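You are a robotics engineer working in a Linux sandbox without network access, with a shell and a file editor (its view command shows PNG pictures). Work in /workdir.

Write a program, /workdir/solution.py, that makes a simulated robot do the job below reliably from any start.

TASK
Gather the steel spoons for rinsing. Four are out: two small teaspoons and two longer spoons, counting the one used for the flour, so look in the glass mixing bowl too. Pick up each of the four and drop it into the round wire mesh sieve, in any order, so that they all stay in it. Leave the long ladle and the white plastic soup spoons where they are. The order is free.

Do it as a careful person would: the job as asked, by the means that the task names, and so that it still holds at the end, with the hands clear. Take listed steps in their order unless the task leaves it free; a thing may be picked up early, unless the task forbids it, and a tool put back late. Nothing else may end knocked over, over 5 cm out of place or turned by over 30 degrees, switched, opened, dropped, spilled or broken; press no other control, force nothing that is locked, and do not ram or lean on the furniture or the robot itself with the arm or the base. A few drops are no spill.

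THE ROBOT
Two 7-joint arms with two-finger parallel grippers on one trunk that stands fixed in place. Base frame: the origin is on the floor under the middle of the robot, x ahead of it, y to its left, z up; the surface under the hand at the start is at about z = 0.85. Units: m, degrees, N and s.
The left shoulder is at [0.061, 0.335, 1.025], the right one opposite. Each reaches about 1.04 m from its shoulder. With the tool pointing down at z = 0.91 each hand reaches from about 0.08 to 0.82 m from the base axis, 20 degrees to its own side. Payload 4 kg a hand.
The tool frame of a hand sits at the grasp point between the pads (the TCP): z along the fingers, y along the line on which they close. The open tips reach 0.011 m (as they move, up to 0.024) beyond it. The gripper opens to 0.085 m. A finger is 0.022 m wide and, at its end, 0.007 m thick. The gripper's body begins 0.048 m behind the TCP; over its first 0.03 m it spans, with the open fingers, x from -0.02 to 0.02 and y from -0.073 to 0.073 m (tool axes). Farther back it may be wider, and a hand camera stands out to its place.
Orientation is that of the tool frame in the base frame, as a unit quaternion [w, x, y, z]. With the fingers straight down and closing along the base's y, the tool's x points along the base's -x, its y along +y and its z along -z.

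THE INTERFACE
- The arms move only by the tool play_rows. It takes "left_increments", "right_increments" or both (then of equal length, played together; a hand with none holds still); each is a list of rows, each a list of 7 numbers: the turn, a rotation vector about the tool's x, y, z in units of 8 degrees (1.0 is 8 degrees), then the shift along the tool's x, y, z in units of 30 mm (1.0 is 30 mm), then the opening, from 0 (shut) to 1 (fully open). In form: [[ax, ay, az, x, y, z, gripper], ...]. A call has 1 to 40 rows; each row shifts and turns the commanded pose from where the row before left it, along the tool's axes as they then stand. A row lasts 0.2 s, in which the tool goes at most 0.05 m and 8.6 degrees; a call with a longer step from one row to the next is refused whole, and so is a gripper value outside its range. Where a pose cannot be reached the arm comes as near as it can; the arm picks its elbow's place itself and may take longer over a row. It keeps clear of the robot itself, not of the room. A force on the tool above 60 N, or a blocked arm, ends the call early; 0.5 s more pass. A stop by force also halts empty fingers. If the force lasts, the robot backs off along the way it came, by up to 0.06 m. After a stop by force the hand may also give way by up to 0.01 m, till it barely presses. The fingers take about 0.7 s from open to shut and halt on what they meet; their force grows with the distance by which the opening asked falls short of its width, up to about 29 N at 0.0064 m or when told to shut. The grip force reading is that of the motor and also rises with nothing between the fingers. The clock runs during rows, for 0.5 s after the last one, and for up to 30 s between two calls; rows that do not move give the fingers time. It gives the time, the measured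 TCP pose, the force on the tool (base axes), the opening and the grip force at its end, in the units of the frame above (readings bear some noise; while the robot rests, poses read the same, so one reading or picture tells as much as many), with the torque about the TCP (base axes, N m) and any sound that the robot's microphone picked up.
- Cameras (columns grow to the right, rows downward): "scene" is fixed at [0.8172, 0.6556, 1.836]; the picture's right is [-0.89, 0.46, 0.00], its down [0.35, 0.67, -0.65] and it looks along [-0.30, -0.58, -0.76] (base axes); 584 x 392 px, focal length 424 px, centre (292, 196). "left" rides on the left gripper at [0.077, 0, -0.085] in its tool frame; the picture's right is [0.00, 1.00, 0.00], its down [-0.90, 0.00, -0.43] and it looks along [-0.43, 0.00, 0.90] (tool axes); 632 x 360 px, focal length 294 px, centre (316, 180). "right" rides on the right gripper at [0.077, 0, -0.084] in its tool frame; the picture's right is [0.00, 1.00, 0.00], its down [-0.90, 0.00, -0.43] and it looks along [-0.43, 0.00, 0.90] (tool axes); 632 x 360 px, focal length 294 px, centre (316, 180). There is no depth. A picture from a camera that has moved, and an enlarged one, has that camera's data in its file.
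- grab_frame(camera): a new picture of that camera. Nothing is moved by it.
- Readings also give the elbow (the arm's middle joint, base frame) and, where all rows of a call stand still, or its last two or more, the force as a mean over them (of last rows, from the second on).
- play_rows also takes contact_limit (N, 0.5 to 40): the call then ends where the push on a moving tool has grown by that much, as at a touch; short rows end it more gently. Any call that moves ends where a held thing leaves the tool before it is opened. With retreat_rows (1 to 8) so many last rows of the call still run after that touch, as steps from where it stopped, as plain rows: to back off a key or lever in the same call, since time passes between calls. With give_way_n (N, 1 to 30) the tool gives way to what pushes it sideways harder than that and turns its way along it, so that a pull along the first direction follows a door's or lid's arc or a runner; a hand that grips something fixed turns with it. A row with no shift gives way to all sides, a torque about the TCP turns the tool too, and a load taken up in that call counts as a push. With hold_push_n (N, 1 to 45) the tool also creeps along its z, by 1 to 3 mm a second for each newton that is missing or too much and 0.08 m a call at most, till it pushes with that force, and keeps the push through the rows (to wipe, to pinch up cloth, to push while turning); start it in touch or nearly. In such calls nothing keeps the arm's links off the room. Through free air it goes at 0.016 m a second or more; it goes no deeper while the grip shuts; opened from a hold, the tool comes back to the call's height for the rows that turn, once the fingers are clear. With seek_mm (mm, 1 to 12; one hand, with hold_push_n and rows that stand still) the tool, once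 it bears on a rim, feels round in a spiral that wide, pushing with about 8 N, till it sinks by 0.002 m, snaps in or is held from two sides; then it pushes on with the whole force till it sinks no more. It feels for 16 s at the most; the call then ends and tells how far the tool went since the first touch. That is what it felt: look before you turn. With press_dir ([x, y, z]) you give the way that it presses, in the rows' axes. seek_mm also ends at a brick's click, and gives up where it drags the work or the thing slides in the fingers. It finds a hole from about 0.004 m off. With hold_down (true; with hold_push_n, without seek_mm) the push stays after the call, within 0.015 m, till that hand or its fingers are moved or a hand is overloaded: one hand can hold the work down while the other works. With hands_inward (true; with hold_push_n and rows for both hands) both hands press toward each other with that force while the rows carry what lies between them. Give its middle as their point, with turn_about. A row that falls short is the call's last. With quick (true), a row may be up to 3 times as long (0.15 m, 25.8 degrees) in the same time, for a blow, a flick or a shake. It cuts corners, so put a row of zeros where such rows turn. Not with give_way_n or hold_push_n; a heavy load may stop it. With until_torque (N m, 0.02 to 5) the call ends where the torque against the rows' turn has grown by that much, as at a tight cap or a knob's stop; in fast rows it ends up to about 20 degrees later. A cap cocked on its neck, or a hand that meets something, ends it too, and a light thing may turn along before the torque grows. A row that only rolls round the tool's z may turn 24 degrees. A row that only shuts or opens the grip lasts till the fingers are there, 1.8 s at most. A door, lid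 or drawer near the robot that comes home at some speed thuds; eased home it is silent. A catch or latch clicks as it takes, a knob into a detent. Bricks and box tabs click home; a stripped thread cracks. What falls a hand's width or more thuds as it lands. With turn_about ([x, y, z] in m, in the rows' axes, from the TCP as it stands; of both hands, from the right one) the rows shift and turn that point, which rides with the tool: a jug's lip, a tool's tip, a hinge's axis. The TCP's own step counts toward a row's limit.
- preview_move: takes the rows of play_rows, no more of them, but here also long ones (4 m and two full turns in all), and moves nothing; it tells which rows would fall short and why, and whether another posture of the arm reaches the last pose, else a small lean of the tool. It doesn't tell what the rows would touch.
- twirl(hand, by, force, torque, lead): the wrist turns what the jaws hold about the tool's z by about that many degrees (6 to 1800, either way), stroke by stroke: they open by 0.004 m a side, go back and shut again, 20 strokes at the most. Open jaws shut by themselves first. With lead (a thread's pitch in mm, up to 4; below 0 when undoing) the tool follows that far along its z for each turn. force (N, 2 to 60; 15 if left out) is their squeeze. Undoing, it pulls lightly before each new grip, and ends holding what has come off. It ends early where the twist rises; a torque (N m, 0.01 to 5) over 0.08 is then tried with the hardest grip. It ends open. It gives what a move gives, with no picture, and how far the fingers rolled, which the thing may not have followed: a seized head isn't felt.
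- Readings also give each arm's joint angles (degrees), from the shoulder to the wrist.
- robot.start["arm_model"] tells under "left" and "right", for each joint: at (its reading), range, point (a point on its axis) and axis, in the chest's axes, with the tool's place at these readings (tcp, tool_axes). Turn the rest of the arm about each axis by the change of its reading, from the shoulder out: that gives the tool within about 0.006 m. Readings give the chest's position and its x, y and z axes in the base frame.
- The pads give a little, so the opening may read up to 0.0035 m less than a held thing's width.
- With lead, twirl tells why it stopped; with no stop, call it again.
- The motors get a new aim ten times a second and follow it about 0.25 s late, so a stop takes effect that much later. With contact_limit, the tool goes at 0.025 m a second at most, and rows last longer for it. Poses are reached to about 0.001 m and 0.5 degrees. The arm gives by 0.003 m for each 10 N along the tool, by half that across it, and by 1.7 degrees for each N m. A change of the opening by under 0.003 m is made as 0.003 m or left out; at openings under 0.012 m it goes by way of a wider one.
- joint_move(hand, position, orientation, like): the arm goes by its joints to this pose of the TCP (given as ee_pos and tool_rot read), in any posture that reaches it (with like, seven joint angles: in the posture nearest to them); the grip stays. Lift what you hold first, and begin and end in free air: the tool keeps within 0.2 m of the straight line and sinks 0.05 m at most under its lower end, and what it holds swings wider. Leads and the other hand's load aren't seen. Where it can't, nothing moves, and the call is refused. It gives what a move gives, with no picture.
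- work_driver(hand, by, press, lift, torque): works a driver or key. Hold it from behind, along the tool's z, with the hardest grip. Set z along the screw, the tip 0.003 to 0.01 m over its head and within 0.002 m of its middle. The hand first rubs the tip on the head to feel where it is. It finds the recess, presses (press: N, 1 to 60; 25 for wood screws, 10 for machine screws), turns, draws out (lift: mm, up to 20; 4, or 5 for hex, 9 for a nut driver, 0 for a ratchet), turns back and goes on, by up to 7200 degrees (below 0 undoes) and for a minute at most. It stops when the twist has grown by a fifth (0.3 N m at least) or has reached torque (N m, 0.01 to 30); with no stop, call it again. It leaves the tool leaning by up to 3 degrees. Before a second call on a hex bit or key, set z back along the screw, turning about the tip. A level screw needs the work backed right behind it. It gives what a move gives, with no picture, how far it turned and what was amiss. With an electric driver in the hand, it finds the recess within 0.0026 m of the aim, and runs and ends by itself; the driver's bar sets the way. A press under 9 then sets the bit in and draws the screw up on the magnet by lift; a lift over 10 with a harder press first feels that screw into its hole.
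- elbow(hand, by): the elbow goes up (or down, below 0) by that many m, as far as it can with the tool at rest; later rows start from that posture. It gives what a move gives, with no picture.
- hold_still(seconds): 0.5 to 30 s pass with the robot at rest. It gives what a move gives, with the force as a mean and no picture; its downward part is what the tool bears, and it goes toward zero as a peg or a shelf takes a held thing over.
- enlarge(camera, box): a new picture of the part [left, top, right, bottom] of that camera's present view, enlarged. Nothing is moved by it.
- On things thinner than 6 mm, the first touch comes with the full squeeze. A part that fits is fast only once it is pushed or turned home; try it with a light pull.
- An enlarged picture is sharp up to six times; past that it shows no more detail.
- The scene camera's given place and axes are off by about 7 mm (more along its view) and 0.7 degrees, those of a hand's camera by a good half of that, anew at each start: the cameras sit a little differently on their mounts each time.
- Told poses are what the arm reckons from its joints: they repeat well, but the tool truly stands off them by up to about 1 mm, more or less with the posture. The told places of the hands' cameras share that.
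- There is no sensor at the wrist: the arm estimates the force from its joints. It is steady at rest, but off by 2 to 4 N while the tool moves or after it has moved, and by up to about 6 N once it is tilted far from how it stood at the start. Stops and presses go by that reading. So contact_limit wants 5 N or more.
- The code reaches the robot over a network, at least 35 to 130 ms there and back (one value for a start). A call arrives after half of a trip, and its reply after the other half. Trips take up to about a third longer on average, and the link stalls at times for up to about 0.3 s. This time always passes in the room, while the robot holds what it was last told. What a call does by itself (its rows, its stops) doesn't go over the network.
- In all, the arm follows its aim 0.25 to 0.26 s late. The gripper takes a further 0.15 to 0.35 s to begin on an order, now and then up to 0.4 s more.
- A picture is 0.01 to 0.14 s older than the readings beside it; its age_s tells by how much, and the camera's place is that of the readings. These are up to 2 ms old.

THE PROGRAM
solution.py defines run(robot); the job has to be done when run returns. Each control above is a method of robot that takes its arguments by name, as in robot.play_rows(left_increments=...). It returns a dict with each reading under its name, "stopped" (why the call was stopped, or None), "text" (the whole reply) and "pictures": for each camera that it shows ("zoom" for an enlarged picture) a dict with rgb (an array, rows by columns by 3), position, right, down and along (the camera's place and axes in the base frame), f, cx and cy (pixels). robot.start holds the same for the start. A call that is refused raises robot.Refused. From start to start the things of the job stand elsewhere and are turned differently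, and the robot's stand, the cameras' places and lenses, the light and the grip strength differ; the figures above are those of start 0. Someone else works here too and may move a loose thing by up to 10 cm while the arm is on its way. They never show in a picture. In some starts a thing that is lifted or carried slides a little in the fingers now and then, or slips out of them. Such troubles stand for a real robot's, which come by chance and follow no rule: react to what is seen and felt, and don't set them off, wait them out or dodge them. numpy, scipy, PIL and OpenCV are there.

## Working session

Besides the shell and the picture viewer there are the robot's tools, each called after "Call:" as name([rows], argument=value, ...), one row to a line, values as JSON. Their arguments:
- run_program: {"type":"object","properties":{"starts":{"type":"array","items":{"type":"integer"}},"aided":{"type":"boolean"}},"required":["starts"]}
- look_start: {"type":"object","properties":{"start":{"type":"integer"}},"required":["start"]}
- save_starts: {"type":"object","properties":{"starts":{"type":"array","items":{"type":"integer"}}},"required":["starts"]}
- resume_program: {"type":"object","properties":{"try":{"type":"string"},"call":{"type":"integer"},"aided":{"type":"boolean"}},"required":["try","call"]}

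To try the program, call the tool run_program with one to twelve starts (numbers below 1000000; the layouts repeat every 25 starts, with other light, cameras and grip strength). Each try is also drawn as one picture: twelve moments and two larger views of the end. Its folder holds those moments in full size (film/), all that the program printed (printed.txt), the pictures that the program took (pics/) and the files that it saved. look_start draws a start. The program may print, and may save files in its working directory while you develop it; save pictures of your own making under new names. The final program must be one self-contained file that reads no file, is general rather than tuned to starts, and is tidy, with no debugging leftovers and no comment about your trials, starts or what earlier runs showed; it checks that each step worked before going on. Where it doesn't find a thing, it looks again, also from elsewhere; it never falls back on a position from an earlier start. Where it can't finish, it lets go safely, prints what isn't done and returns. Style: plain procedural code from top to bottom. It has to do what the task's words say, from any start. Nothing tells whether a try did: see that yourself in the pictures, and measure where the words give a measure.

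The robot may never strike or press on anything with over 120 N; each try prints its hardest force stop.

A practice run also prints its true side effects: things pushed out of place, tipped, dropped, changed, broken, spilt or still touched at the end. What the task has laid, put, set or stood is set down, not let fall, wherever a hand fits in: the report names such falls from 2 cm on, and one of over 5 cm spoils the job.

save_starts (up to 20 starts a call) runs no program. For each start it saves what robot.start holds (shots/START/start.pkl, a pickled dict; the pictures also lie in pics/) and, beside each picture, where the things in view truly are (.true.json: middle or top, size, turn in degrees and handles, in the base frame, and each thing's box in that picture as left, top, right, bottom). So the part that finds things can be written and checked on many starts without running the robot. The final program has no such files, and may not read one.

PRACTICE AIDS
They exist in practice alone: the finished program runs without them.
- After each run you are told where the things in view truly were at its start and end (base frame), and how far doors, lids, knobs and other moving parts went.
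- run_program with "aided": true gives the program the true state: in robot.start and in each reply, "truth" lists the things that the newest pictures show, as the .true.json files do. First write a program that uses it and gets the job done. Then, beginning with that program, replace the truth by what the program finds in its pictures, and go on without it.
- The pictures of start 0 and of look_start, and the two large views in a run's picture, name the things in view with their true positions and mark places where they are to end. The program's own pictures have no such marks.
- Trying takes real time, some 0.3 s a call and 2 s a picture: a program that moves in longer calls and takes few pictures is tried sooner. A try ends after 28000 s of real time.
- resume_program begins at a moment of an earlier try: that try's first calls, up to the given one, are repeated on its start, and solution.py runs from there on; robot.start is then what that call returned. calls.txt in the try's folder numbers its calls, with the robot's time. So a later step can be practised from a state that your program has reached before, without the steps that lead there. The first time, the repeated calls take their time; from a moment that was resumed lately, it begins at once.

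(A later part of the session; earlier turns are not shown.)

```bash
cd /workdir; sed -n 680,1100p dev/sol.py; cat dev/build.sh dev/tq.sh dev/debug.py dev/force.py
```

```text
    """
    if spoon["model"]["standing"]:
        return 0.0, 17, 0
    others = spoon["others"][apart(spoon["others"], spoon["pose"]) < 0.12]
    low, high = others[others[:, 2] < COUNTER + 0.04], others[others[:, 2] >= COUNTER + 0.04]

    def cost(grip):
        shift, tilt, roll = grip
        position, rot = grip_pose(hand, spoon, *grip)
        near = [400 * max(0.0, 0.006 - clearance(position, rot, points)) for points in (low, high)]
        awkward = abs(shift - (0.0, 0.01, -0.01)[attempt]) / 0.02 + abs(tilt + 2) / 20 + abs(roll) / 8
        return 1000 * grip_lack(job, hand, spoon, grip) + near[0] + min(near[1], 1.5) + awkward

    return min(itertools.product((0.0, -0.01, -0.02, 0.01, 0.02), range(-25, 26, 5), range(-20, 21, 5)), key=cost)


def crowding(job, spoon, position, rot, step):
    """A cost for what is in the way when the gripper slides the spoon over the counter by the step."""
    sieve, others = placed(SIEVE_BODY, job["sieve"]), spoon["others"]
    outline = placed(spoon["model"]["whole"][0][::4], spoon["pose"])
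    gaps = [min(clearance(position + share * step, rot, points) for share in (0, 0.5, 1)) for points in (sieve, others)]
    swept, low = np.concatenate([outline + step / 2, outline + step]), others[others[:, 2] < COUNTER + 0.02]
    lacking = [0.007 - gaps[0], 0.008 - gaps[1], 0.06 - apart(outline[:, None] + step, sieve).min(),
               0.015 - apart(swept[:, None], low).min(initial=1.0),
               min(0.0, WELL_INSIDE - 0.07 - outline[:, 0].min()) - step[0]]
    return np.clip(lacking, 0, None) @ [1000, 400, 100, 200, 300]


def sweep_pose(hand, spoon, shift, way, tilt):
    """The tool's pose with the finger tips down behind the spoon, leaning the way that they will sweep it."""
    edge, middle = spoon["model"]["whole"][0], handle_point(spoon, shift)
    near = placed(edge[abs(edge[:, 0] - shift) < 0.02], spoon["pose"])
    behind = ((middle - near) @ heading(way) + (near[:, 2] - COUNTER) * np.tan(np.radians(tilt))).max() + 0.003
    point = np.array([*(middle - behind * heading(way))[:2], COUNTER + 0.0015])
    rot = within_reach(hand, point, tool(way + 180, tilt))
    return point - rot @ [-0.011, 0, FINGER_TIP] + 0.018 * abs(rot[2, 1]) * UP, rot


def choose_sweep(job, hand, spoon, attempt):
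    """Where along a spoon to sweep it aside, which way, and how to lean."""
    tip, end = spoon["model"]["spine"][[0, -1], 0]

    def cost(sweep):
        shift, way, tilt = sweep
        position, rot = sweep_pose(hand, spoon, *sweep)
        twisted = abs(posture(hand, position, rot)[6]) > 160
        return (crowding(job, spoon, position, rot, SLIDE_LENGTH * heading(way)) + tilt / 30 + 5 * twisted
                + abs(shift - (0.35, 0.0, 0.7)[attempt] * tip) / 0.03)

    ways = spoon["pose"][3] + np.array([65, 90, 115, -65, -90, -115])
    return min(itertools.product(np.linspace(tip + 0.02, end - 0.02, 9), ways, (0, 15, 30, 45, 55)), key=cost)


def sweep_out(job, hand, spoon, attempt):
    """Sweep a spoon that lies too near the sieve for a grip away from it, with the finger tips."""
    sweep = choose_sweep(job, hand, spoon, attempt)
    position, rot = sweep_pose(hand, spoon, *sweep)
    if not travel(job, hand, np.array([*(position - 0.12 * rot[:, 2])[:2], TRAVEL_HEIGHT]), rot):
        return
    set_fingers(job, hand, 0.27)
    if not all(move(job, hand, position - distance * rot[:, 2], rot) for distance in (0.12, 0.05)):
        return
    spoon = refit(spoon, look(job, hand))
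    if spoon is None:
        return
    position, rot = sweep_pose(hand, spoon, *sweep)
    move(job, hand, position, rot, contact_limit=8)
    if np.linalg.norm(measured(job, hand)[0] - position) < 0.004:
        move(job, hand, job["aim"][hand][0] + SLIDE_LENGTH * heading(sweep[1]), rot, contact_limit=8)


def slide_clear(job, hand, spoon):
    """If the gripped spoon reaches under the sieve or another thing, draw it out just above the counter."""
    position, rot = job["aim"][hand]
    outline, others = placed(spoon["model"]["whole"][0], spoon["pose"])[:, None], spoon["others"]
    under_sieve = apart(outline, placed(SIEVE_BODY, job["sieve"])).min() < 0.008
    under_other = apart(outline, others[others[:, 2] > COUNTER + 0.05]).min(initial=1.0) < 0.016
    if position[2] < COUNTER + 0.035 and (under_sieve or under_other):
        steps = (SLIDE_LENGTH if under_sieve else 0.03) * heading(np.arange(0, 360, 15))
        step = min(steps, key=lambda step: crowding(job, spoon, position, rot, step))
        move(job, hand, position + step + 0.003 * UP, rot, contact_limit=8)


def refit(spoon, view):
    """Refine a spoon with a nearer view; None if it does not show there any more."""
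    model = spoon["model"]
    both = fit_spoon(spoon["views"] + [view], model, spoon["pose"], [0.005, 0.005, 0.008, 3, 5])
    pose, flat = both["pose"], COUNTER + model["height"]
    if abs(pose[2] - flat) < 0.007 and abs(pose[4]) < 7:
        pose = np.array([*pose[:2], flat, pose[3], 0])
    last = fit_spoon([view], model, pose, [0.004, 0.004, 0, 2, 0], first=600)
    return dict(last, views=both["views"]) if last["mark"] > 0.36 else None


def pick_up(job, hand, spoon, grip):
    """Close in on the spoon, looking again on the way, and grip it. Gives its pose in the hand, or None."""
    position, rot = grip_pose(hand, spoon, *grip)
    here, here_rot = job["aim"][hand]
    if apart(here, position) > 0.08 or abs(wrap(azimuth(rot[:, 0]) - azimuth(here_rot[:, 0]))) > 40:
        if not travel(job, hand, np.array([*position[:2], max(TRAVEL_HEIGHT, position[2] + 0.15)]), rot):
            return None
    set_fingers(job, hand, 0.45 if spoon["model"]["standing"] else 0.27)
    for distance in (0.1, 0.03):
        if not move(job, hand, position - distance * rot[:, 2], rot):
            return None
        spoon = refit(spoon, look(job, hand))
        if spoon is None:
            return None
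        position, rot = grip_pose(hand, spoon, *grip)
    move(job, hand, position, rot, contact_limit=8)
    if np.linalg.norm(measured(job, hand)[0] - position) > 0.004:
        return None
    set_fingers(job, hand, 0.0)
    if not 0.001 < finger_gap(job, hand) < 0.023:
        set_fingers(job, hand, 0.3)
        return None
    origin, ahead = (placed(np.array([[0, 0, 0], [1, 0, 0]]), spoon["pose"]) - position) @ rot @ FLIP
    ahead = ahead - origin
    return np.array([origin[0], 0, origin[2], 180 * (ahead[0] < 0), np.degrees(np.arctan2(ahead[2], abs(ahead[0])))])


def tip_off(job, hand, model, held):
    """Turn the spoon over above the middle of the mixing bowl, so that its flour stays there, and back."""
    tip = FLIP @ placed(model["spine"][:1], held)[0]
    way = azimuth(job["bowl"] - SHOULDER[hand])
    yaw, lean = yaw_and_lean(job["aim"][hand][1])
    spin = np.copysign(165, wrap(yaw - way)) - wrap(yaw - way)
    sway = yaw_and_lean(tool(way, 50))[1] - lean
    for share in (0, 0.25, 0.5, 0.75, 1, 0.75, 0.5, 0.25, 0):
        rot = turn(lean + sway * share) @ tool(yaw + spin * share)
        if not move(job, hand, job["bowl"] + 0.05 * UP - rot @ tip, rot) and not holding(job, hand):
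            break


def step_inward(job, hand, model, held):
    """A step in from the counter's front edge, unless the sieve is in the way."""
    position, rot = job["aim"][hand]
    step = np.array([np.clip(WELL_INSIDE - position[0], 0, 0.06), 0, 0])
    sieve, spoon = placed(SIEVE_BODY, job["sieve"]), placed(model["spine"], held) @ FLIP @ rot.T + position
    gaps = [min(clearance(position + share * step, rot, sieve), apart(spoon[:, None] + share * step, sieve).min() - 0.02)
            for share in np.linspace(0, 1, 4)]
    return step * (min(gaps) >= min(gaps[0], 0.015))


def lift(job, hand, model, held):
    """Lift till all of the spoon is above the things on the counter. Gives its pose in the hand, or None."""
    position, rot = job["aim"][hand]
    if not move(job, hand, position - 0.02 * rot[:, 2] + 0.035 * UP + step_inward(job, hand, model, held), rot):
        return None
    for _ in range(3):
        view = from_hand(job, hand, look(job, hand))
        held = fit_in_hand(view, model, held)
        if model["standing"] and flour_load(view, model, held) > 0.3:
            tip_off(job, hand, model, held)
        position, rot = job["aim"][hand]
        if model["standing"]:
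            rot = tool(yaw_and_lean(rot)[0], 25)
        needed = CARRY_HEIGHT - position[2] - (placed(model["spine"], held) @ FLIP @ rot.T)[:, 2].min()
        if needed < 0.01 or not holding(job, hand):
            break
        if not move(job, hand, position + needed * UP + step_inward(job, hand, model, held), rot):
            return None
    return held if holding(job, hand) else None


# ---------------------------------------------------------------- dropping in

def drop_pose(job, hand, model, held, yaw):
    """The tool's pose with the spoon sloping into the sieve, its tip a little past the middle."""
    tip = placed(model["spine"][:1], held)[0]
    droop = np.degrees(np.arctan2(held[2] - tip[2], abs(held[0] - tip[0])))
    rot = tool(yaw, np.clip(droop - 35 if model["standing"] else 35 - droop, 0, 40))
    target = job["sieve"][:3] + 0.03 * heading(yaw + held[3] + 180) - 0.038 * UP
    rot = within_reach(hand, target - rot @ FLIP @ tip, rot)
    position = target - rot @ FLIP @ tip
    sieve = placed(SIEVE_BODY, job["sieve"])
    for _ in range(6):
        if clearance(position, rot, sieve) < 0.004:
            position = position + 0.005 * UP
    return position, rot


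def choose_drop(job, hand, model, held):
    """A direction that is easy for the arm and away from the other handles, most of all the sieve's own."""
    way = azimuth(job["sieve"][:3] - SHOULDER[hand])

    def cost(offset):
        position, rot = drop_pose(job, hand, model, held, way + offset)
        room = min([abs(wrap(way + offset + held[3] - handle)) for handle in job["handles"]] + [45])
        cramped = max(0.0, 0.14 - np.linalg.norm(wrist(hand, position, rot)[:2]))
        tipping = max(0.0, 80 - abs(wrap(way + offset + held[3] - job["sieve"][3])))
        return abs(offset) / 60 - room / 20 + tipping / 20 + 30 * cramped + 5 * abs(rot[2, 1])

    return way + min(range(-90, 91, 15), key=cost)


def lower_into_sieve(job, hand, model, held):
    """Bring the spoon down into the sieve, checking at each stage where the sieve and the spoon are."""
    yaw = choose_drop(job, hand, model, held)
    for above, back in ((0.115, 0.04), (0.065, 0.01), (0.0, 0.0)):
        position, rot = drop_pose(job, hand, model, held, yaw)
        position = position + above * UP - back * heading(yaw + held[3])
        there = move(job, hand, position, rot)
        if not there and above > 0.1 and holding(job, hand):
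            there = travel(job, hand, position + 0.045 * UP, rot) and move(job, hand, position, rot)
        if not there or not holding(job, hand):
            return False
        view = look(job, hand)
        if not follow_sieve(job, view):
            return False
        if above:
            held[:] = fit_in_hand(from_hand(job, hand, view), model, held)
    job["handles"].append(yaw + held[3])
    return True


def drop_in(job, hand, model, held):
    """Let the spoon go inside the sieve, finding the sieve anew if it has been moved."""
    for _ in range(3):
        if lower_into_sieve(job, hand, model, held):
            set_fingers(job, hand, 0.35)
            return finger_gap(job, hand) > 0.025 and rise(job, hand, TRAVEL_HEIGHT + 0.03)
        if not holding(job, hand) or not rise(job, hand, TRAVEL_HEIGHT + 0.06) or not refind_sieve(job, hand):
            break
    return False


def put_back(job, hand, position, rot):
    """Set a spoon that cannot be delivered down where it was taken from."""
    if travel(job, hand, position + 0.2 * UP, rot) and move(job, hand, position + 0.06 * UP, rot):
        move(job, hand, position + 0.001 * UP, rot, contact_limit=8)
    set_fingers(job, hand, 0.35)


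def fetch(job, hand, spoon, attempt):
    """Take one spoon to the sieve, or else make room for gripping it. True if it was let go in the sieve."""
    model, held, done = spoon["model"], None, False
    spoon["others"] = things_near(job["views"] + spoon["views"], spoon, job["sieve"])
    grip = choose_grip(job, hand, spoon, attempt)
    if grip_lack(job, hand, spoon, grip) > (0.0 if attempt else 0.002):
        sweep_out(job, hand, spoon, attempt)
    else:
        held = pick_up(job, hand, spoon, grip)
    if held is None:
        position, rot = job["aim"][hand]
        move(job, hand, position - 0.04 * rot[:, 2], rot)
    else:
        slide_clear(job, hand, spoon)
        taken_at = job["aim"][hand]
        held = lift(job, hand, model, held)
        done = held is not None and drop_in(job, hand, model, held)
        if holding(job, hand):
            put_back(job, hand, *taken_at)
    rise(job, hand)
    job["dropped"] += done
    return done


# ---------------------------------------------------------------- the job

def begin(robot):
    job = dict(robot=robot, reading=robot.start, aim={}, opening={}, mount={}, views=[], sieve=None, bowl=None,
               handles=[], dropped=0, sweep=0)
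    for hand in SIDE:
        job["aim"][hand] = measured(job, hand)
        job["opening"][hand] = 1.0
        job["mount"][hand] = camera_mount(robot.start["pictures"][hand], *measured(job, hand))
    return job


def work_on(job, look_closely, place):
    """Fetch the spoon at a place, in up to three attempts. True if a spoon was seen there."""
    for attempt in range(3):
        spoon = look_closely(job, place, attempt)
        if spoon is None:
            return attempt > 0
        if fetch(job, hand_for(place), spoon, attempt):
            break
    return True


def run(robot):
    job = begin(robot)
    doubt, clear = 0, False
    for job["sweep"], shift in enumerate(SURVEY_SHIFTS):
        if not survey(job, shift):
            continue
        sightings = [spoon for view in job["views"] for spoon in spot_lying(view)]
        sightings = outside_sieve(job, sightings, 0.55 if doubt else 0.7)[:6]
        sightings.sort(key=lambda s: (s["mark"] < 0.7, s["model"]["name"] != "teaspoon"))
        seen = [work_on(job, look_over, spoon["pose"]) for spoon in sightings]
        seen.append(work_on(job, look_in_bowl, job["bowl"]))
        clear = not any(seen) and all(spoon["mark"] < 0.8 for spoon in sightings)
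        doubt += clear
        if clear and (job["dropped"] >= SPOON_COUNT or doubt == 3):
            break
    for hand in SIDE:
        rise(job, hand)
    if job["sieve"] is None:
        print("Not done: the sieve or the mixing bowl was not found.")
    elif not clear:
        print("Not done: a steel spoon may still be outside the sieve.")
    elif job["dropped"] < SPOON_COUNT:
        print(f"Perhaps not done: {job['dropped']} of the {SPOON_COUNT} spoons were put in, and no other was found.")
    else:
        print("All four spoons were dropped into the sieve, and none is left outside it.")
cd /workdir; cat dev/sol.py dev/debug.py > solution.py; python -m py_compile solution.py && echo built
# short trace without the moves that went well: tq.sh run things
grep -vE "set_fingers 1.000|^    look [0-9]+$|camera_mount|find_mixing|choose_drop|fit_in_hand|flour_load" /workdir/runs/$1/trace.txt | grep -vE "(travel|move|set_fingers) .* t [0-9.]+  *$" | python3 -c "
import sys,re
keep='$2'.split(',')
for l in sys.stdin:
    l=re.sub(r'(tea|spo|ste|sie)\[[^\]]*\]\S*\s?',lambda m:m.group(0).replace(', ',',') if m.group(1) in keep else '',l.rstrip())
    if not re.fullmatch(r' +look \d+ *',l): print(l[:220])"


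# ======== debug wrapper (development only)
import pickle as _pk, time as _tm
_OUT=open('trace.txt','w'); _LOG=[]; _TAG=['']
def _p(*a): print(*a,file=_OUT,flush=True)
def _f(x):
    if isinstance(x,dict) and 'model' in x: return f"<{x['model']['name']}{'S' if x['model']['standing'] else ''} {_f(x['pose'])} {x['mark']:.2f}>"
    if isinstance(x,np.ndarray): return '['+' '.join(f'{v:.4f}' if abs(v)<2 and i<3 else f'{v:.1f}' for i,v in enumerate(x.ravel()[:7]))+']'
    if isinstance(x,(list,tuple)): return '('+', '.join(_f(v) for v in x[:8])+')'
    if isinstance(x,(float,np.floating)): return f'{x:.3f}'
    if isinstance(x,dict): return '{}'
    return str(x)
def _wrap(name,tag=False,show=True):
    fn=globals()[name]
    def w(*a,**k):
        if tag: _TAG.append(name); _p('>',name)
        try: r=fn(*a,**k)
        finally:
            if tag: _TAG.pop()
        if show: _p('  =',name,_f(r))
        return r
    globals()[name]=w
for _n in ('survey','look_over','look_in_bowl','refind_sieve','pick_up','lift','lower_into_sieve','put_back','tip_off','sweep_out','slide_clear'): _wrap(_n,True)
for _n in ('camera_mount','find_sieve','find_mixing_bowl','spot_standing','outside_sieve','choose_grip','choose_drop','choose_sweep','refit','fit_in_hand','flour_load','fetch'): _wrap(_n)
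def _mv(name):
    fn=globals()[name]
    def w(job,hand,*a,**k):
        r=fn(job,hand,*a,**k); d=job['reading']
        bad=r is not None and not r
        _p('   ',hand[0],name,_f(a[0]),(round(yaw_and_lean(a[1])[0]) if len(a)>1 else ''),'w',d[hand+'_gripper_width'],'t',d['clock'],d.get('heard','') or '',
           f"FAIL at {_f(measured(job,hand)[0])} {d['stopped']} {np.round(d[hand+'_joint angles']).astype(int).tolist()} {d[hand+'_contact_force']}" if bad else '')
        return r
    globals()[name]=w
for _n in ('move','travel','set_fingers'): _mv(_n)
def look(job,hand):
    r=job['robot'].grab_frame(camera=hand); pic=r['pictures'][hand]; T=r.get('truth',[])
    _LOG.append(dict(tag=_TAG[-1],hand=hand,pic=pic,truth=T,pose=measured(job,hand),width=finger_gap(job,hand),mount=job['mount'][hand]))
    _p('    look',len(_LOG)-1,*([f"{t['name'][:3]}{t['centre']}{t['yaw']:.0f}/{t['tilt']}" for t in T if t['name'] in ('teaspoon','spoon','steel tablespoon','sieve')] if _TAG[-1]!='survey' else []))
    return make_view(pic,*measured(job,hand),job['mount'][hand],finger_gap(job,hand))
_fs=follow_sieve
def follow_sieve(job,view):
    p=fit_sieve([view],job['sieve'],[.008,.008,0,3,0]); rim=sieve_match([view],[p])[0]; r=_fs(job,view); _p('  = follow',_f(p),f'{rim:.2f}','' if r else 'FAIL'); return r
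_run=run
def run(robot):
    try: _run(robot)
    finally: _pk.dump(_LOG,open('log.pkl','wb'))


# ======== practice harness: let the spoon go at a random moment of some carries
_rng=np.random.default_rng(); _LEFT=[3]; _ARM=[None]
_pick=pick_up
def pick_up(job,hand,spoon,grip):
    r=_pick(job,hand,spoon,grip); _ARM[0]=None
    if r is not None and _LEFT[0]>0 and _rng.random()<0.6: _ARM[0]=int(_rng.choice([1,2,2]))
    return r
_move=move
def move(job,hand,position,rot,**k):
    if _ARM[0] is not None and holding(job,hand):
        if _ARM[0]==0:
            _ARM[0]=None; _LEFT[0]-=1
            rows=rows_to(job,hand,position,within_reach(hand,position,rot))[:38]; n=int(_rng.integers(0,max(1,len(rows)-2)))
            rows=rows[:n+4]
            for r in rows[n:]: r[6]=0.3
            job['reading']=job['robot'].play_rows(**{hand+'_increments':rows+[[0,0,0,0,0,0,0.3]]})
            job['reading']=job['robot'].play_rows(**{hand+'_increments':[[0,0,0,0,0,0,0.0]]})
            job['aim'][hand]=measured(job,hand); _p('!! FORCED SLIP at',_f(job['aim'][hand][0]))
            return False
        _ARM[0]-=1
    return _move(job,hand,position,rot,**k)
```

```bash
cd /workdir; sh dev/build.sh
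```

```text
built
```

Call:
run_program(starts=[100,102,105,108,114,117,119,121], aided=true)

```text
start 100: the program ran to its end; ended at 308 s after 217 calls; force stops 0; side effects: none; picture: runs/023_start100/film.png
truly, at the start (base frame, m): teaspoon middle [0.297, 0.18, 0.857], turned -177.0 degrees; sieve middle [0.34, -0.139, 0.896], turned 106.0 degrees; teaspoon middle [0.58, 0.11, 0.857], turned 0.0 degrees; spoon middle [0.416, 0.386, 0.859], turned -74.0 degrees; steel tablespoon middle [0.818, -0.217, 0.905], turned -152.0 degrees; ladle middle [0.55, -0.15, 0.894], turned -86.0 degrees; chopped coriander bowl middle [0.655, -0.14, 0.868], turned -90.0 degrees; chopped green chilli bowl middle [0.645, -0.045, 0.868], turned -90.0 degrees; spice box lid middle [0.595, 0.26, 0.857], turned -90.0 degrees; measuring jug middle [0.665, -0.365, 0.922], turned -125.0 degrees; kitchen scale tare button middle [0.532, 0.451, 0.869], slid to -0.0 (shut 0.0, open 0.002); chopped onion bowl middle [0.65, 0.05, 0.868], turned -90.0 degrees
truly, at the end (base frame, m): teaspoon middle [0.374, -0.199, 0.89], turned -178.0 degrees; sieve middle [0.34, -0.139, 0.896], turned 105.0 degrees; teaspoon middle [0.362, -0.22, 0.892], turned 92.0 degrees; spoon middle [0.317, -0.213, 0.91], turned 48.0 degrees; steel tablespoon middle [0.328, -0.202, 0.912], turned -144.0 degrees; measuring jug middle [0.665, -0.365, 0.922], turned -125.0 degrees; ladle middle [0.55, -0.15, 0.894], turned -86.0 degrees; glass mixing bowl middle [0.853, -0.181, 0.89], turned -90.0 degrees; chopped coriander bowl middle [0.655, -0.14, 0.868], turned -90.0 degrees; skimmer middle [0.881, -0.57, 1.237], turned -175.0 degrees; chopped green chilli bowl middle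 [0.645, -0.045, 0.868], turned -90.0 degrees; used soup spoon middle [0.879, -0.017, 0.869], turned 24.0 degrees; steel kadai pan middle [0.695, -0.69, 1.036], turned -65.0 degrees; chopped onion bowl middle [0.65, 0.05, 0.868], turned -90.0 degrees; turner middle [0.88, -0.67, 1.246], turned 180.0 degrees; small steel plate middle [0.852, 0.024, 0.86], turned -90.0 degrees
truly, parts that move: kitchen scale tare button slides from 0 (shut) to 2 (open) mm: -0 at the start, -0 to -0 on the way, -0 at the end; big burner knob turns from 0 (shut) to 170 (open) degrees: 0 at the start, 0 to 0 on the way, 0 at the end; small burner knob turns from 0 (shut) to 170 (open) degrees: 0 at the start, 0 to 0 on the way, 0 at the end; pot cupboard drawer slides from 0 (shut) to 575 (open) mm: 0 at the start, 0 to 0 on the way, 0 at the end
All four spoons were dropped into the sieve, and none is left outside it.

start 102: the program ran to its end; ended at 316 s after 186 calls; force stops 0; side effects: none; picture: runs/023_start102/film.png
truly, at the start (base frame, m): teaspoon middle [0.44, 0.17, 0.857], turned 0.0 degrees; sieve middle [0.43, -0.05, 0.896], turned -90.0 degrees; teaspoon middle [0.63, 0.11, 0.857], turned 0.0 degrees; spoon middle [0.433, 0.358, 0.859], turned -140.0 degrees; steel tablespoon middle [0.868, -0.217, 0.905], turned -152.0 degrees; ladle middle [0.6, -0.15, 0.894], turned -86.0 degrees; chopped green chilli bowl middle [0.695, -0.045, 0.868], turned -90.0 degrees; chopped coriander bowl middle [0.705, -0.14, 0.868], turned -90.0 degrees; chopped onion bowl middle [0.7, 0.05, 0.868], turned -90.0 degrees
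truly, at the end (base frame, m): teaspoon middle [0.438, 0.037, 0.893], turned -154.0 degrees; sieve middle [0.428, -0.049, 0.896], turned -90.0 degrees; teaspoon middle [0.459, -0.008, 0.897], turned -175.0 degrees; spoon middle [0.458, -0.024, 0.908], turned 159.0 degrees; steel tablespoon middle [0.368, -0.005, 0.92], turned -164.0 degrees; measuring jug middle [0.715, -0.365, 0.922], turned -125.0 degrees; ladle middle [0.6, -0.15, 0.894], turned -86.0 degrees; glass mixing bowl middle [0.902, -0.181, 0.89], turned -90.0 degrees; chopped coriander bowl middle [0.705, -0.14, 0.868], turned -90.0 degrees; skimmer middle [0.931, -0.57, 1.237], turned -175.0 degrees; chopped green chilli bowl middle [0.695, -0.045, 0.868], turned -90.0 degrees; steel kadai pan middle [0.745, -0.69, 1.036], turned -65.0 degrees; big burner pan support middle [0.745, -0.69, 0.964], turned -90.0 degrees; used soup spoon middle [0.929, -0.017, 0.869], turned 24.0 degrees; chopped onion bowl middle [0.7, 0.05, 0.868], turned -90.0 degrees
truly, parts that move: big burner knob turns from 0 (shut) to 170 (open) degrees: 0 at the start, 0 to 0 on the way, 0 at the end; kitchen scale tare button slides from 0 (shut) to 2 (open) mm: -0 at the start, -0 to -0 on the way, -0 at the end
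All four spoons were dropped into the sieve, and none is left outside it.

start 105: the program ran to its end; ended at 308 s after 197 calls; force stops 0; side effects: none; picture: runs/023_start105/film.png
truly, at the start (base frame, m): teaspoon middle [0.306, 0.204, 0.857], turned 84.0 degrees; sieve middle [0.267, -0.21, 0.896], turned 98.0 degrees; teaspoon middle [0.358, 0.201, 0.857], turned 91.0 degrees; spoon middle [0.243, 0.405, 0.859], turned -42.0 degrees; steel tablespoon middle [0.768, -0.217, 0.905], turned -152.0 degrees; ladle middle [0.5, -0.15, 0.894], turned -86.0 degrees; spice box lid middle [0.545, 0.26, 0.857], turned -90.0 degrees; kitchen scale tare button middle [0.482, 0.45, 0.869], slid to -0.0 (shut 0.0, open 0.002); chopped green chilli bowl middle [0.595, -0.045, 0.868], turned -90.0 degrees; chopped coriander bowl middle [0.605, -0.14, 0.868], turned -90.0 degrees; chopped onion bowl middle [0.6, 0.05, 0.868], turned -90.0 degrees; kitchen scale middle [0.565, 0.51, 0.859], turned -87.0 degrees; cumin seed cup middle [0.703, 0.274, 0.868], turned -90.0 degrees; measuring jug middle [0.615, -0.365, 0.922], turned -125.0 degrees; coriander powder cup middle [0.722, 0.213, 0.868], turned -90.0 degrees
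truly, at the end (base frame, m): teaspoon middle [0.3, -0.273, 0.892], turned 139.0 degrees; sieve middle [0.266, -0.211, 0.896], turned 99.0 degrees; teaspoon middle [0.283, -0.293, 0.892], turned 109.0 degrees; spoon middle [0.253, -0.31, 0.914], turned 93.0 degrees; steel tablespoon middle [0.226, -0.242, 0.914], turned -166.0 degrees; measuring jug middle [0.615, -0.365, 0.922], turned -125.0 degrees; ladle middle [0.5, -0.15, 0.894], turned -86.0 degrees; glass mixing bowl middle [0.802, -0.181, 0.89], turned -90.0 degrees; chopped coriander bowl middle [0.605, -0.14, 0.868], turned -90.0 degrees; chopped green chilli bowl middle [0.595, -0.045, 0.868], turned -90.0 degrees; used soup spoon middle [0.829, -0.017, 0.869], turned 24.0 degrees; big burner pan support middle [0.645, -0.69, 0.964], turned -90.0 degrees; chopped onion bowl middle [0.6, 0.05, 0.868], turned -90.0 degrees
truly, parts that move: kitchen scale tare button slides from 0 (shut) to 2 (open) mm: -0 at the start, -0 to -0 on the way, -0 at the end; big burner knob turns from 0 (shut) to 170 (open) degrees: 0 at the start, 0 to 0 on the way, 0 at the end; pot cupboard drawer slides from 0 (shut) to 575 (open) mm: 0 at the start, 0 to 0 on the way, 0 at the end; top brown cabinet drawer slides from 0 (shut) to 575 (open) mm: 0 at the start, 0 to 0 on the way, 0 at the end; second brown cabinet drawer slides from 0 (shut) to 575 (open) mm: 0 at the start, 0 to 0 on the way, 0 at the end
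All four spoons were dropped into the sieve, and none is left outside it.

start 108: the program ran to its end; ended at 343 s after 198 calls; force stops 0; side effects: none; picture: runs/023_start108/film.png
truly, at the start (base frame, m): teaspoon middle [0.34, 0.17, 0.857], turned 0.0 degrees; sieve middle [0.33, -0.05, 0.896], turned -90.0 degrees; teaspoon middle [0.53, 0.11, 0.857], turned 0.0 degrees; spoon middle [0.224, 0.394, 0.859], turned 62.0 degrees; steel tablespoon middle [0.768, -0.217, 0.905], turned -152.0 degrees; ladle middle [0.5, -0.15, 0.894], turned -86.0 degrees; spice box lid middle [0.545, 0.26, 0.857], turned -90.0 degrees; chopped green chilli bowl middle [0.595, -0.045, 0.868], turned -90.0 degrees; chopped coriander bowl middle [0.605, -0.14, 0.868], turned -90.0 degrees; chopped onion bowl middle [0.6, 0.05, 0.868], turned -90.0 degrees; kitchen scale tare button middle [0.482, 0.45, 0.869], slid to -0.0 (shut 0.0, open 0.002); cumin seed cup middle [0.703, 0.274, 0.868], turned -90.0 degrees; kitchen scale middle [0.565, 0.51, 0.859], turned -87.0 degrees; coriander powder cup middle [0.722, 0.213, 0.868], turned -90.0 degrees; measuring jug middle [0.615, -0.365, 0.922], turned -125.0 degrees
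truly, at the end (base frame, m): teaspoon middle [0.34, 0.031, 0.891], turned -148.0 degrees; sieve middle [0.328, -0.05, 0.896], turned -90.0 degrees; teaspoon middle [0.359, -0.014, 0.9], turned 158.0 degrees; spoon middle [0.347, -0.032, 0.908], turned 148.0 degrees; steel tablespoon middle [0.263, -0.002, 0.922], turned -169.0 degrees; measuring jug middle [0.615, -0.365, 0.922], turned -125.0 degrees; ladle middle [0.5, -0.15, 0.894], turned -86.0 degrees; glass mixing bowl middle [0.802, -0.181, 0.89], turned -90.0 degrees; chopped coriander bowl middle [0.605, -0.14, 0.868], turned -90.0 degrees; skimmer middle [0.831, -0.57, 1.237], turned -175.0 degrees; chopped green chilli bowl middle [0.595, -0.045, 0.868], turned -90.0 degrees; used soup spoon middle [0.829, -0.017, 0.869], turned 24.0 degrees; steel kadai pan middle [0.645, -0.69, 1.036], turned -65.0 degrees; chopped onion bowl middle [0.6, 0.05, 0.868], turned -90.0 degrees; turner middle [0.83, -0.67, 1.246], turned 180.0 degrees; big burner pan support middle [0.645, -0.69, 0.964], turned -90.0 degrees
truly, parts that move: kitchen scale tare button slides from 0 (shut) to 2 (open) mm: -0 at the start, -0 to -0 on the way, -0 at the end; big burner knob turns from 0 (shut) to 170 (open) degrees: 0 at the start, 0 to 0 on the way, 0 at the end; top brown cabinet drawer slides from 0 (shut) to 575 (open) mm: 0 at the start, 0 to 0 on the way, 0 at the end; second brown cabinet drawer slides from 0 (shut) to 575 (open) mm: 0 at the start, 0 to 0 on the way, 0 at the end
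All four spoons were dropped into the sieve, and none is left outside it.

start 114: the program ran to its end; ended at 307 s after 212 calls; force stops 0; side effects: none; picture: runs/023_start114/film.png
truly, at the start (base frame, m): teaspoon middle [0.283, 0.159, 0.857], turned -77.0 degrees; sieve middle [0.316, -0.107, 0.896], turned -84.0 degrees; teaspoon middle [0.58, 0.06, 0.857], turned 0.0 degrees; spoon middle [0.372, 0.319, 0.859], turned 154.0 degrees; steel tablespoon middle [0.818, -0.267, 0.905], turned -152.0 degrees; ladle middle [0.55, -0.2, 0.894], turned -86.0 degrees; chopped green chilli bowl middle [0.645, -0.095, 0.868], turned -90.0 degrees; chopped onion bowl middle [0.65, 0.0, 0.868], turned -90.0 degrees; chopped coriander bowl middle [0.655, -0.19, 0.868], turned -90.0 degrees; spice box lid middle [0.595, 0.21, 0.857], turned -90.0 degrees; kitchen scale tare button middle [0.532, 0.4, 0.869], slid to -0.0 (shut 0.0, open 0.002)
truly, at the end (base frame, m): teaspoon middle [0.318, -0.06, 0.889], turned 156.0 degrees; sieve middle [0.314, -0.107, 0.896], turned -84.0 degrees; teaspoon middle [0.342, -0.054, 0.899], turned -176.0 degrees; spoon middle [0.343, -0.018, 0.913], turned -177.0 degrees; steel tablespoon middle [0.246, -0.07, 0.92], turned -160.0 degrees; measuring jug middle [0.665, -0.415, 0.922], turned -125.0 degrees; ladle middle [0.55, -0.2, 0.894], turned -86.0 degrees; chopped coriander bowl middle [0.655, -0.19, 0.868], turned -90.0 degrees; glass mixing bowl middle [0.852, -0.231, 0.89], turned -90.0 degrees; chopped green chilli bowl middle [0.645, -0.095, 0.868], turned -90.0 degrees; used soup spoon middle [0.879, -0.067, 0.869], turned 24.0 degrees; chopped onion bowl middle [0.65, 0.0, 0.868],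 turned -90.0 degrees; small steel plate middle [0.852, -0.026, 0.86], turned -90.0 degrees; soup spoon middle [0.835, 0.0, 0.869], turned 104.0 degrees
truly, parts that move: kitchen scale tare button slides from 0 (shut) to 2 (open) mm: -0 at the start, -0 to -0 on the way, -0 at the end; top brown cabinet drawer slides from 0 (shut) to 575 (open) mm: 0 at the start, 0 to 0 on the way, 0 at the end; second brown cabinet drawer slides from 0 (shut) to 575 (open) mm: 0 at the start, 0 to 0 on the way, 0 at the end; big burner knob turns from 0 (shut) to 170 (open) degrees: 0 at the start, 0 to 0 on the way, 0 at the end
All four spoons were dropped into the sieve, and none is left outside it.

start 117: the program ran to its end; ended at 500 s after 264 calls; force stops 0; side effects: none; picture: runs/023_start117/film.png
truly, at the start (base frame, m): teaspoon middle [0.34, 0.17, 0.857], turned 0.0 degrees; sieve middle [0.33, -0.05, 0.896], turned -90.0 degrees; teaspoon middle [0.53, 0.11, 0.857], turned 0.0 degrees; spoon middle [0.318, 0.333, 0.859], turned 45.0 degrees; steel tablespoon middle [0.768, -0.217, 0.905], turned -152.0 degrees; ladle middle [0.5, -0.15, 0.894], turned -86.0 degrees; chopped green chilli bowl middle [0.595, -0.045, 0.868], turned -90.0 degrees; chopped coriander bowl middle [0.605, -0.14, 0.868], turned -90.0 degrees; chopped onion bowl middle [0.6, 0.05, 0.868], turned -90.0 degrees; measuring jug middle [0.615, -0.365, 0.922], turned -125.0 degrees; spice box lid middle [0.545, 0.26, 0.857], turned -90.0 degrees
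truly, at the end (base frame, m): teaspoon middle [0.337, 0.01, 0.888], turned -104.0 degrees; sieve middle [0.328, -0.05, 0.896], turned -90.0 degrees; teaspoon middle [0.355, -0.009, 0.896], turned -177.0 degrees; spoon middle [0.354, 0.043, 0.912], turned -155.0 degrees; steel tablespoon middle [0.275, 0.0, 0.92], turned -174.0 degrees; measuring jug middle [0.615, -0.365, 0.922], turned -125.0 degrees; ladle middle [0.5, -0.15, 0.894], turned -86.0 degrees; glass mixing bowl middle [0.802, -0.181, 0.89], turned -90.0 degrees; chopped coriander bowl middle [0.605, -0.14, 0.868], turned -90.0 degrees; skimmer middle [0.831, -0.57, 1.237], turned -175.0 degrees; chopped green chilli bowl middle [0.595, -0.045, 0.868], turned -90.0 degrees; steel kadai pan middle [0.645, -0.69, 1.036], turned -65.0 degrees; used soup spoon middle [0.829, -0.017, 0.869], turned 24.0 degrees; turner middle [0.83, -0.67, 1.246], turned 180.0 degrees; big burner pan support middle [0.645, -0.69, 0.964], turned -90.0 degrees; chopped onion bowl middle [0.6, 0.05, 0.868], turned -90.0 degrees
truly, parts that move: big burner knob turns from 0 (shut) to 170 (open) degrees: 0 at the start, 0 to 0 on the way, 0 at the end; small burner knob turns from 0 (shut) to 170 (open) degrees: 0 at the start, 0 to 0 on the way, 0 at the end; kitchen scale tare button slides from 0 (shut) to 2 (open) mm: -0 at the start, -0 to -0 on the way, -0 at the end
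Perhaps not done: 3 of the 4 spoons were put in, and no other was found.

start 119: the program ran to its end; ended at 301 s after 181 calls; force stops 0; side effects: none; picture: runs/023_start119/film.png
truly, at the start (base frame, m): teaspoon middle [0.349, 0.402, 0.857], turned -33.0 degrees; sieve middle [0.415, -0.072, 0.896], turned 80.0 degrees; teaspoon middle [0.63, 0.16, 0.857], turned 0.0 degrees; spoon middle [0.486, 0.495, 0.859], turned 80.0 degrees; steel tablespoon middle [0.868, -0.167, 0.905], turned -152.0 degrees; ladle middle [0.6, -0.1, 0.894], turned -86.0 degrees; chopped coriander bowl middle [0.705, -0.09, 0.868], turned -90.0 degrees; chopped green chilli bowl middle [0.695, 0.005, 0.868], turned -90.0 degrees; kitchen scale tare button middle [0.582, 0.5, 0.869], slid to -0.0 (shut 0.0, open 0.002); spice box lid middle [0.645, 0.31, 0.857], turned -90.0 degrees
truly, at the end (base frame, m): teaspoon middle [0.423, -0.147, 0.891], turned 125.0 degrees; sieve middle [0.415, -0.072, 0.896], turned 80.0 degrees; teaspoon middle [0.421, -0.135, 0.889], turned -170.0 degrees; spoon middle [0.398, -0.166, 0.913], turned 102.0 degrees; steel tablespoon middle [0.365, -0.139, 0.913], turned -134.0 degrees; measuring jug middle [0.715, -0.315, 0.922], turned -125.0 degrees; glass mixing bowl middle [0.902, -0.131, 0.89], turned -90.0 degrees; ladle middle [0.6, -0.1, 0.894], turned -86.0 degrees; chopped coriander bowl middle [0.705, -0.09, 0.868], turned -90.0 degrees; skimmer middle [0.931, -0.52, 1.237], turned -175.0 degrees; chopped green chilli bowl middle [0.695, 0.005, 0.868], turned -90.0 degrees; used soup spoon middle [0.929, 0.033, 0.869], turned 24.0 degrees; steel kadai pan middle [0.745, -0.64, 1.036], turned -65.0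 degrees; chopped onion bowl middle [0.7, 0.1, 0.868], turned -90.0 degrees; turner middle [0.93, -0.62, 1.246], turned 180.0 degrees; small steel plate middle [0.902, 0.074, 0.86], turned -90.0 degrees
truly, parts that move: kitchen scale tare button slides from 0 (shut) to 2 (open) mm: -0 at the start, -0 to -0 on the way, -0 at the end; big burner knob turns from 0 (shut) to 170 (open) degrees: 0 at the start, 0 to 0 on the way, 0 at the end; small burner knob turns from 0 (shut) to 170 (open) degrees: 0 at the start, 0 to 0 on the way, 0 at the end; top brown cabinet drawer slides from 0 (shut) to 575 (open) mm: 0 at the start, 0 to 0 on the way, 0 at the end; second brown cabinet drawer slides from 0 (shut) to 575 (open) mm: 0 at the start, 0 to 0 on the way, 0 at the end; pot cupboard drawer slides from 0 (shut) to 575 (open) mm: 0 at the start, 0 to 0 on the way, 0 at the end
All four spoons were dropped into the sieve, and none is left outside it.

start 121: the program ran to its end; ended at 286 s after 181 calls; force stops 0; side effects: none; picture: runs/023_start121/film.png
truly, at the start (base frame, m): teaspoon middle [0.329, 0.241, 0.857], turned 179.0 degrees; sieve middle [0.312, -0.031, 0.896], turned -96.0 degrees; teaspoon middle [0.58, 0.16, 0.857], turned 0.0 degrees; spoon middle [0.411, 0.461, 0.859], turned -67.0 degrees; steel tablespoon middle [0.818, -0.167, 0.905], turned -152.0 degrees; ladle middle [0.55, -0.1, 0.894], turned -86.0 degrees; chopped green chilli bowl middle [0.645, 0.005, 0.868], turned -90.0 degrees; spice box lid middle [0.595, 0.31, 0.857], turned -90.0 degrees; chopped coriander bowl middle [0.655, -0.09, 0.868], turned -90.0 degrees; chopped onion bowl middle [0.65, 0.1, 0.868], turned -90.0 degrees; kitchen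 scale tare button middle [0.532, 0.5, 0.869], slid to -0.0 (shut 0.0, open 0.002)
truly, at the end (base frame, m): teaspoon middle [0.331, 0.048, 0.891], turned -154.0 degrees; sieve middle [0.312, -0.031, 0.896], turned -96.0 degrees; teaspoon middle [0.355, 0.006, 0.901], turned 157.0 degrees; spoon middle [0.363, 0.004, 0.91], turned -176.0 degrees; steel tablespoon middle [0.252, 0.033, 0.925], turned 175.0 degrees; measuring jug middle [0.665, -0.315, 0.922], turned -125.0 degrees; ladle middle [0.55, -0.1, 0.894], turned -86.0 degrees; glass mixing bowl middle [0.852, -0.131, 0.89], turned -90.0 degrees; chopped coriander bowl middle [0.655, -0.09, 0.868], turned -90.0 degrees; chopped green chilli bowl middle [0.645, 0.005, 0.868], turned -90.0 degrees; used soup spoon middle [0.879, 0.033, 0.869], turned 24.0 degrees; steel kadai pan middle [0.695, -0.64, 1.036], turned -65.0 degrees; chopped onion bowl middle [0.65, 0.1, 0.868], turned -90.0 degrees; big burner pan support middle [0.695, -0.64, 0.964], turned -90.0 degrees; small steel plate middle [0.852, 0.074, 0.86], turned -90.0 degrees; soup spoon middle [0.835, 0.1, 0.869], turned 104.0 degrees
truly, parts that move: kitchen scale tare button slides from 0 (shut) to 2 (open) mm: -0 at the start, -0 to -0 on the way, -0 at the end; big burner knob turns from 0 (shut) to 170 (open) degrees: 0 at the start, 0 to 0 on the way, 0 at the end; top brown cabinet drawer slides from 0 (shut) to 575 (open) mm: 0 at the start, 0 to 0 on the way, 0 at the end; second brown cabinet drawer slides from 0 (shut) to 575 (open) mm: 0 at the start, 0 to 0 on the way, 0 at the end
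All four spoons were dropped into the sieve, and none is left outside it.
```

```bash
cd /workdir; sh dev/tq.sh 023_start117 tea,spo,ste | head -110 | cut -c1-170
```

```text
> survey
  = find_sieve [0.3274 0.0102 0.9308 269.4 -7.6]
  = survey True
  = outside_sieve (<teaspoon [0.5191 0.1051 0.8593 179.2 0.0] 0.99>, <teaspoon [0.3282 0.1674 0.8593 179.3 0.0] 0.99>, <long spoon [0.3122 0.3240 0.8628 224.3 0.0] 0.97>)
> look_over
    look 10 tea[0.34,0.17,0.857]0/0 tea[0.53,0.11,0.857]0/0 spo[0.318,0.333,0.859]45/0 ste[0.768,-0.217,0.905]-152/20
  = follow [0.3295 0.0131 0.9308 270.2 -7.6] 0.99
  = outside_sieve (<teaspoon [0.5236 0.1101 0.8593 180.2 0.0] 0.98>)
  = look_over <teaspoon [0.5236 0.1101 0.8593 180.2 0.0] 0.98>
  = choose_grip (0.000, 0, -10)
> pick_up
    look 11 tea[0.34,0.17,0.857]0/0 tea[0.53,0.11,0.857]0/0 spo[0.318,0.333,0.859]45/0 ste[0.768,-0.217,0.905]-152/20
  = refit <teaspoon [0.5231 0.1098 0.8593 179.6 0.0] 0.95>
    look 12 tea[0.34,0.17,0.857]0/0 tea[0.53,0.11,0.857]0/0 spo[0.318,0.333,0.859]45/0 ste[0.768,-0.217,0.905]-152/20
  = refit <teaspoon [0.5232 0.1093 0.8593 179.3 0.0] 0.86>
  = pick_up [0.0000 0.0000 -0.0193 0.0 0.0]
> slide_clear
  = slide_clear None
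> lift
    look 13 tea[0.34,0.17,0.857]0/0 tea[0.5,0.106,0.915]-2/1 spo[0.318,0.333,0.859]45/0 ste[0.768,-0.217,0.905]-152/20
    look 14 tea[0.34,0.17,0.857]0/0 tea[0.5,0.106,1.011]-2/1 spo[0.318,0.333,0.859]45/0 ste[0.768,-0.217,0.905]-152/20
  = lift [0.0000 0.0000 -0.0193 0.0 0.0]
> lower_into_sieve
    look 15 tea[0.34,0.17,0.857]0/0 tea[0.318,0.015,1.047]172/38 spo[0.318,0.333,0.859]45/0 ste[0.768,-0.217,0.905]-152/20
  = follow [0.3288 0.0099 0.9308 269.4 -7.6] 0.79
    look 16 tea[0.34,0.17,0.857]0/0 tea[0.348,0.01,0.996]172/38 spo[0.318,0.333,0.859]45/0 ste[0.768,-0.217,0.905]-152/20
  = follow [0.3293 0.0099 0.9308 269.3 -7.6] 0.86
    look 17 tea[0.34,0.17,0.857]0/0 tea[0.358,0.009,0.931]172/38 spo[0.318,0.333,0.859]45/0 ste[0.768,-0.217,0.905]-152/20
  = follow [0.3290 0.0094 0.9308 269.2 -7.6] 0.92
  = lower_into_sieve True
  = fetch True
> look_over
    look 18 tea[0.34,0.17,0.857]0/0 tea[0.363,0.001,0.898]172/41 spo[0.318,0.333,0.859]45/0 ste[0.768,-0.217,0.905]-152/20
  = follow [0.3291 0.0128 0.9308 269.9 -7.6] 0.74
  = outside_sieve (<long spoon [0.3139 0.3275 0.8628 224.1 0.0] 0.95>, <teaspoon [0.3342 0.1703 0.8593 178.9 0.0] 0.94>)
  = look_over <teaspoon [0.3342 0.1703 0.8593 178.9 0.0] 0.94>
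  = choose_grip (0.000, 0, 15)
> pick_up
    look 19 tea[0.34,0.17,0.857]0/0 tea[0.363,0.001,0.898]172/41 spo[0.318,0.333,0.859]45/0 ste[0.768,-0.217,0.905]-152/20
  = refit <teaspoon [0.3340 0.1700 0.8593 179.6 0.0] 0.96>
    look 20 tea[0.34,0.17,0.857]0/0 tea[0.363,0.001,0.898]172/41 spo[0.318,0.333,0.859]45/0 ste[0.768,-0.217,0.905]-152/20
  = refit <teaspoon [0.3333 0.1699 0.8593 179.1 0.0] 0.88>
  = pick_up [-0.0000 0.0000 -0.0208 0.0 0.0]
> slide_clear
  = slide_clear None
> lift
    look 21 tea[0.401,0.176,0.911]5/12 tea[0.363,0.001,0.898]172/41 spo[0.318,0.333,0.859]45/0 ste[0.768,-0.217,0.905]-152/20
    look 22 tea[0.427,0.176,1.009]5/11 tea[0.363,0.001,0.898]172/41 spo[0.318,0.333,0.859]45/0 ste[0.768,-0.217,0.905]-152/20
  = lift [-0.0000 0.0000 -0.0208 0.0 0.0]
> lower_into_sieve
    l move [0.3153 0.0013 1.0696] 40 w 0.0 t 156.6 thud FAIL at [0.3157 0.0013 1.0696] stopped in row 34 (left hand): the held thing left the tool; the commanded pose is 
  = lower_into_sieve False
  = fetch False
> look_over
    look 23 tea[0.337,0.01,0.888]-104/38 tea[0.363,0.001,0.898]172/41 spo[0.318,0.333,0.859]45/0 ste[0.768,-0.217,0.905]-152/20
  = follow [0.3280 0.0110 0.9308 269.7 -7.6] 0.76
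  = outside_sieve (<long spoon [0.3134 0.3270 0.8628 224.1 0.0] 0.95>)
  = look_over None
> look_over
    look 24 tea[0.337,0.01,0.888]-104/38 tea[0.363,0.001,0.898]172/41 spo[0.318,0.333,0.859]45/0 ste[0.768,-0.217,0.905]-152/20
  = outside_sieve (<long spoon [0.3108 0.3260 0.8628 223.9 0.0] 0.93>)
  = look_over <long spoon [0.3108 0.3260 0.8628 223.9 0.0] 0.93>
  = choose_grip (0.000, 0, 0)
> pick_up
    look 25 tea[0.337,0.01,0.888]-104/38 tea[0.363,0.001,0.898]172/41 spo[0.318,0.333,0.859]45/0 ste[0.768,-0.217,0.905]-152/20
  = refit <long spoon [0.3119 0.3268 0.8628 224.0 0.0] 0.82>
    look 26 tea[0.337,0.01,0.888]-104/38 tea[0.363,0.001,0.898]172/41 spo[0.318,0.333,0.859]45/0 ste[0.768,-0.217,0.905]-152/20
  = refit <long spoon [0.3122 0.3260 0.8628 224.1 0.0] 0.63>
  = pick_up [0.0000 0.0000 -0.0140 0.0 0.0]
> slide_clear
  = slide_clear None
> lift
    l move [0.3722 0.3260 0.9318] -136 w 0.0 t 188.4  FAIL at [0.3721 0.3266 0.9321] stopped in row 3 (left hand): the held thing left the tool; the commanded pose is now
  = lift None
  = fetch False
> look_over
    look 27 tea[0.337,0.01,0.888]-104/38 tea[0.363,0.001,0.898]172/41 spo[0.346,0.326,0.859]47/0 ste[0.768,-0.217,0.905]-152/20
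  = outside_sieve (<long spoon [0.3393 0.3192 0.8628 226.9 0.0] 0.95>)
  = look_over <long spoon [0.3393 0.3192 0.8628 226.9 0.0] 0.95>
  = choose_grip (0.010, 0, 0)
> pick_up
    look 28 tea[0.337,0.01,0.888]-104/38 tea[0.363,0.001,0.898]172/41 spo[0.346,0.326,0.859]47/0 ste[0.768,-0.217,0.905]-152/20
  = refit <long spoon [0.3401 0.3193 0.8628 227.1 0.0] 0.77>
    look 29 tea[0.337,0.01,0.888]-104/38 tea[0.363,0.001,0.898]172/41 spo[0.346,0.326,0.859]47/0 ste[0.768,-0.217,0.905]-152/20
  = refit <long spoon [0.3399 0.3187 0.8628 227.2 0.0] 0.64>
  = pick_up [-0.0100 0.0000 -0.0127 0.0 0.0]
> slide_clear
  = slide_clear None
> lift
    look 30 tea[0.337,0.01,0.888]-104/38 tea[0.363,0.001,0.898]172/41 spo[0.407,0.326,0.914]47/1 ste[0.768,-0.217,0.905]-152/20
    look 31 tea[0.337,0.01,0.888]-104/38 tea[0.363,0.001,0.898]172/41 spo[0.433,0.326,1.012]47/1 ste[0.768,-0.217,0.905]-152/20
  = lift [-0.0100 0.0000 -0.0127 0.0 0.0]
> lower_into_sieve
    look 32 tea[0.337,0.01,0.888]-104/38 tea[0.363,0.001,0.898]172/41 spo[0.336,0.017,1.057]-141/38 ste[0.768,-0.217,0.905]-152/20
  = follow [0.3296 0.0109 0.9308 269.4 -7.6] 0.78
    look 33 tea[0.337,0.01,0.888]-104/38 tea[0.363,0.001,0.898]172/41 spo[0.361,0.037,1.006]-141/38 ste[0.768,-0.217,0.905]-152/20
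  = follow [0.3290 0.0110 0.9308 268.4 -7.6] 0.75
    look 34 tea[0.338,0.01,0.888]-104/38 tea[0.363,0.001,0.898]172/41 spo[0.367,0.043,0.942]-141/37 ste[0.768,-0.217,0.905]-152/20
  = follow [0.3282 0.0113 0.9308 267.8 -7.6] 0.87
  = lower_into_sieve True
  = fetch True
> look_in_bowl
    look 35 tea[0.338,0.01,0.888]-104/38 tea[0.361,-0.002,0.897]175/39 spo[0.359,0.037,0.91]-159/37 ste[0.768,-0.217,0.905]-152/20
    look 36 tea[0.338,0.01,0.888]-104/38 tea[0.361,-0.002,0.897]175/39 spo[0.359,0.037,0.91]-159/37 ste[0.768,-0.217,0.905]-152/20
  = spot_standing <flour spoonS [0.7099 -0.2444 0.9537 202.8 41.2] 0.88>
  = look_in_bowl <flour spoonS [0.7099 -0.2444 0.9537 202.8 41.2] 0.88>
  = choose_grip (0.000, 17, 0)
> pick_up
    look 37 tea[0.338,0.01,0.888]-104/38 tea[0.361,-0.002,0.897]175/39 spo[0.359,0.037,0.91]-159/37 ste[0.768,-0.217,0.905]-152/20
  = refit <flour spoonS [0.7109 -0.2437 0.9534 206.2 38.6] 0.93>Exception ignored on flushing sys.stdout:
BrokenPipeError: [Errno 32] Broken pipe
```

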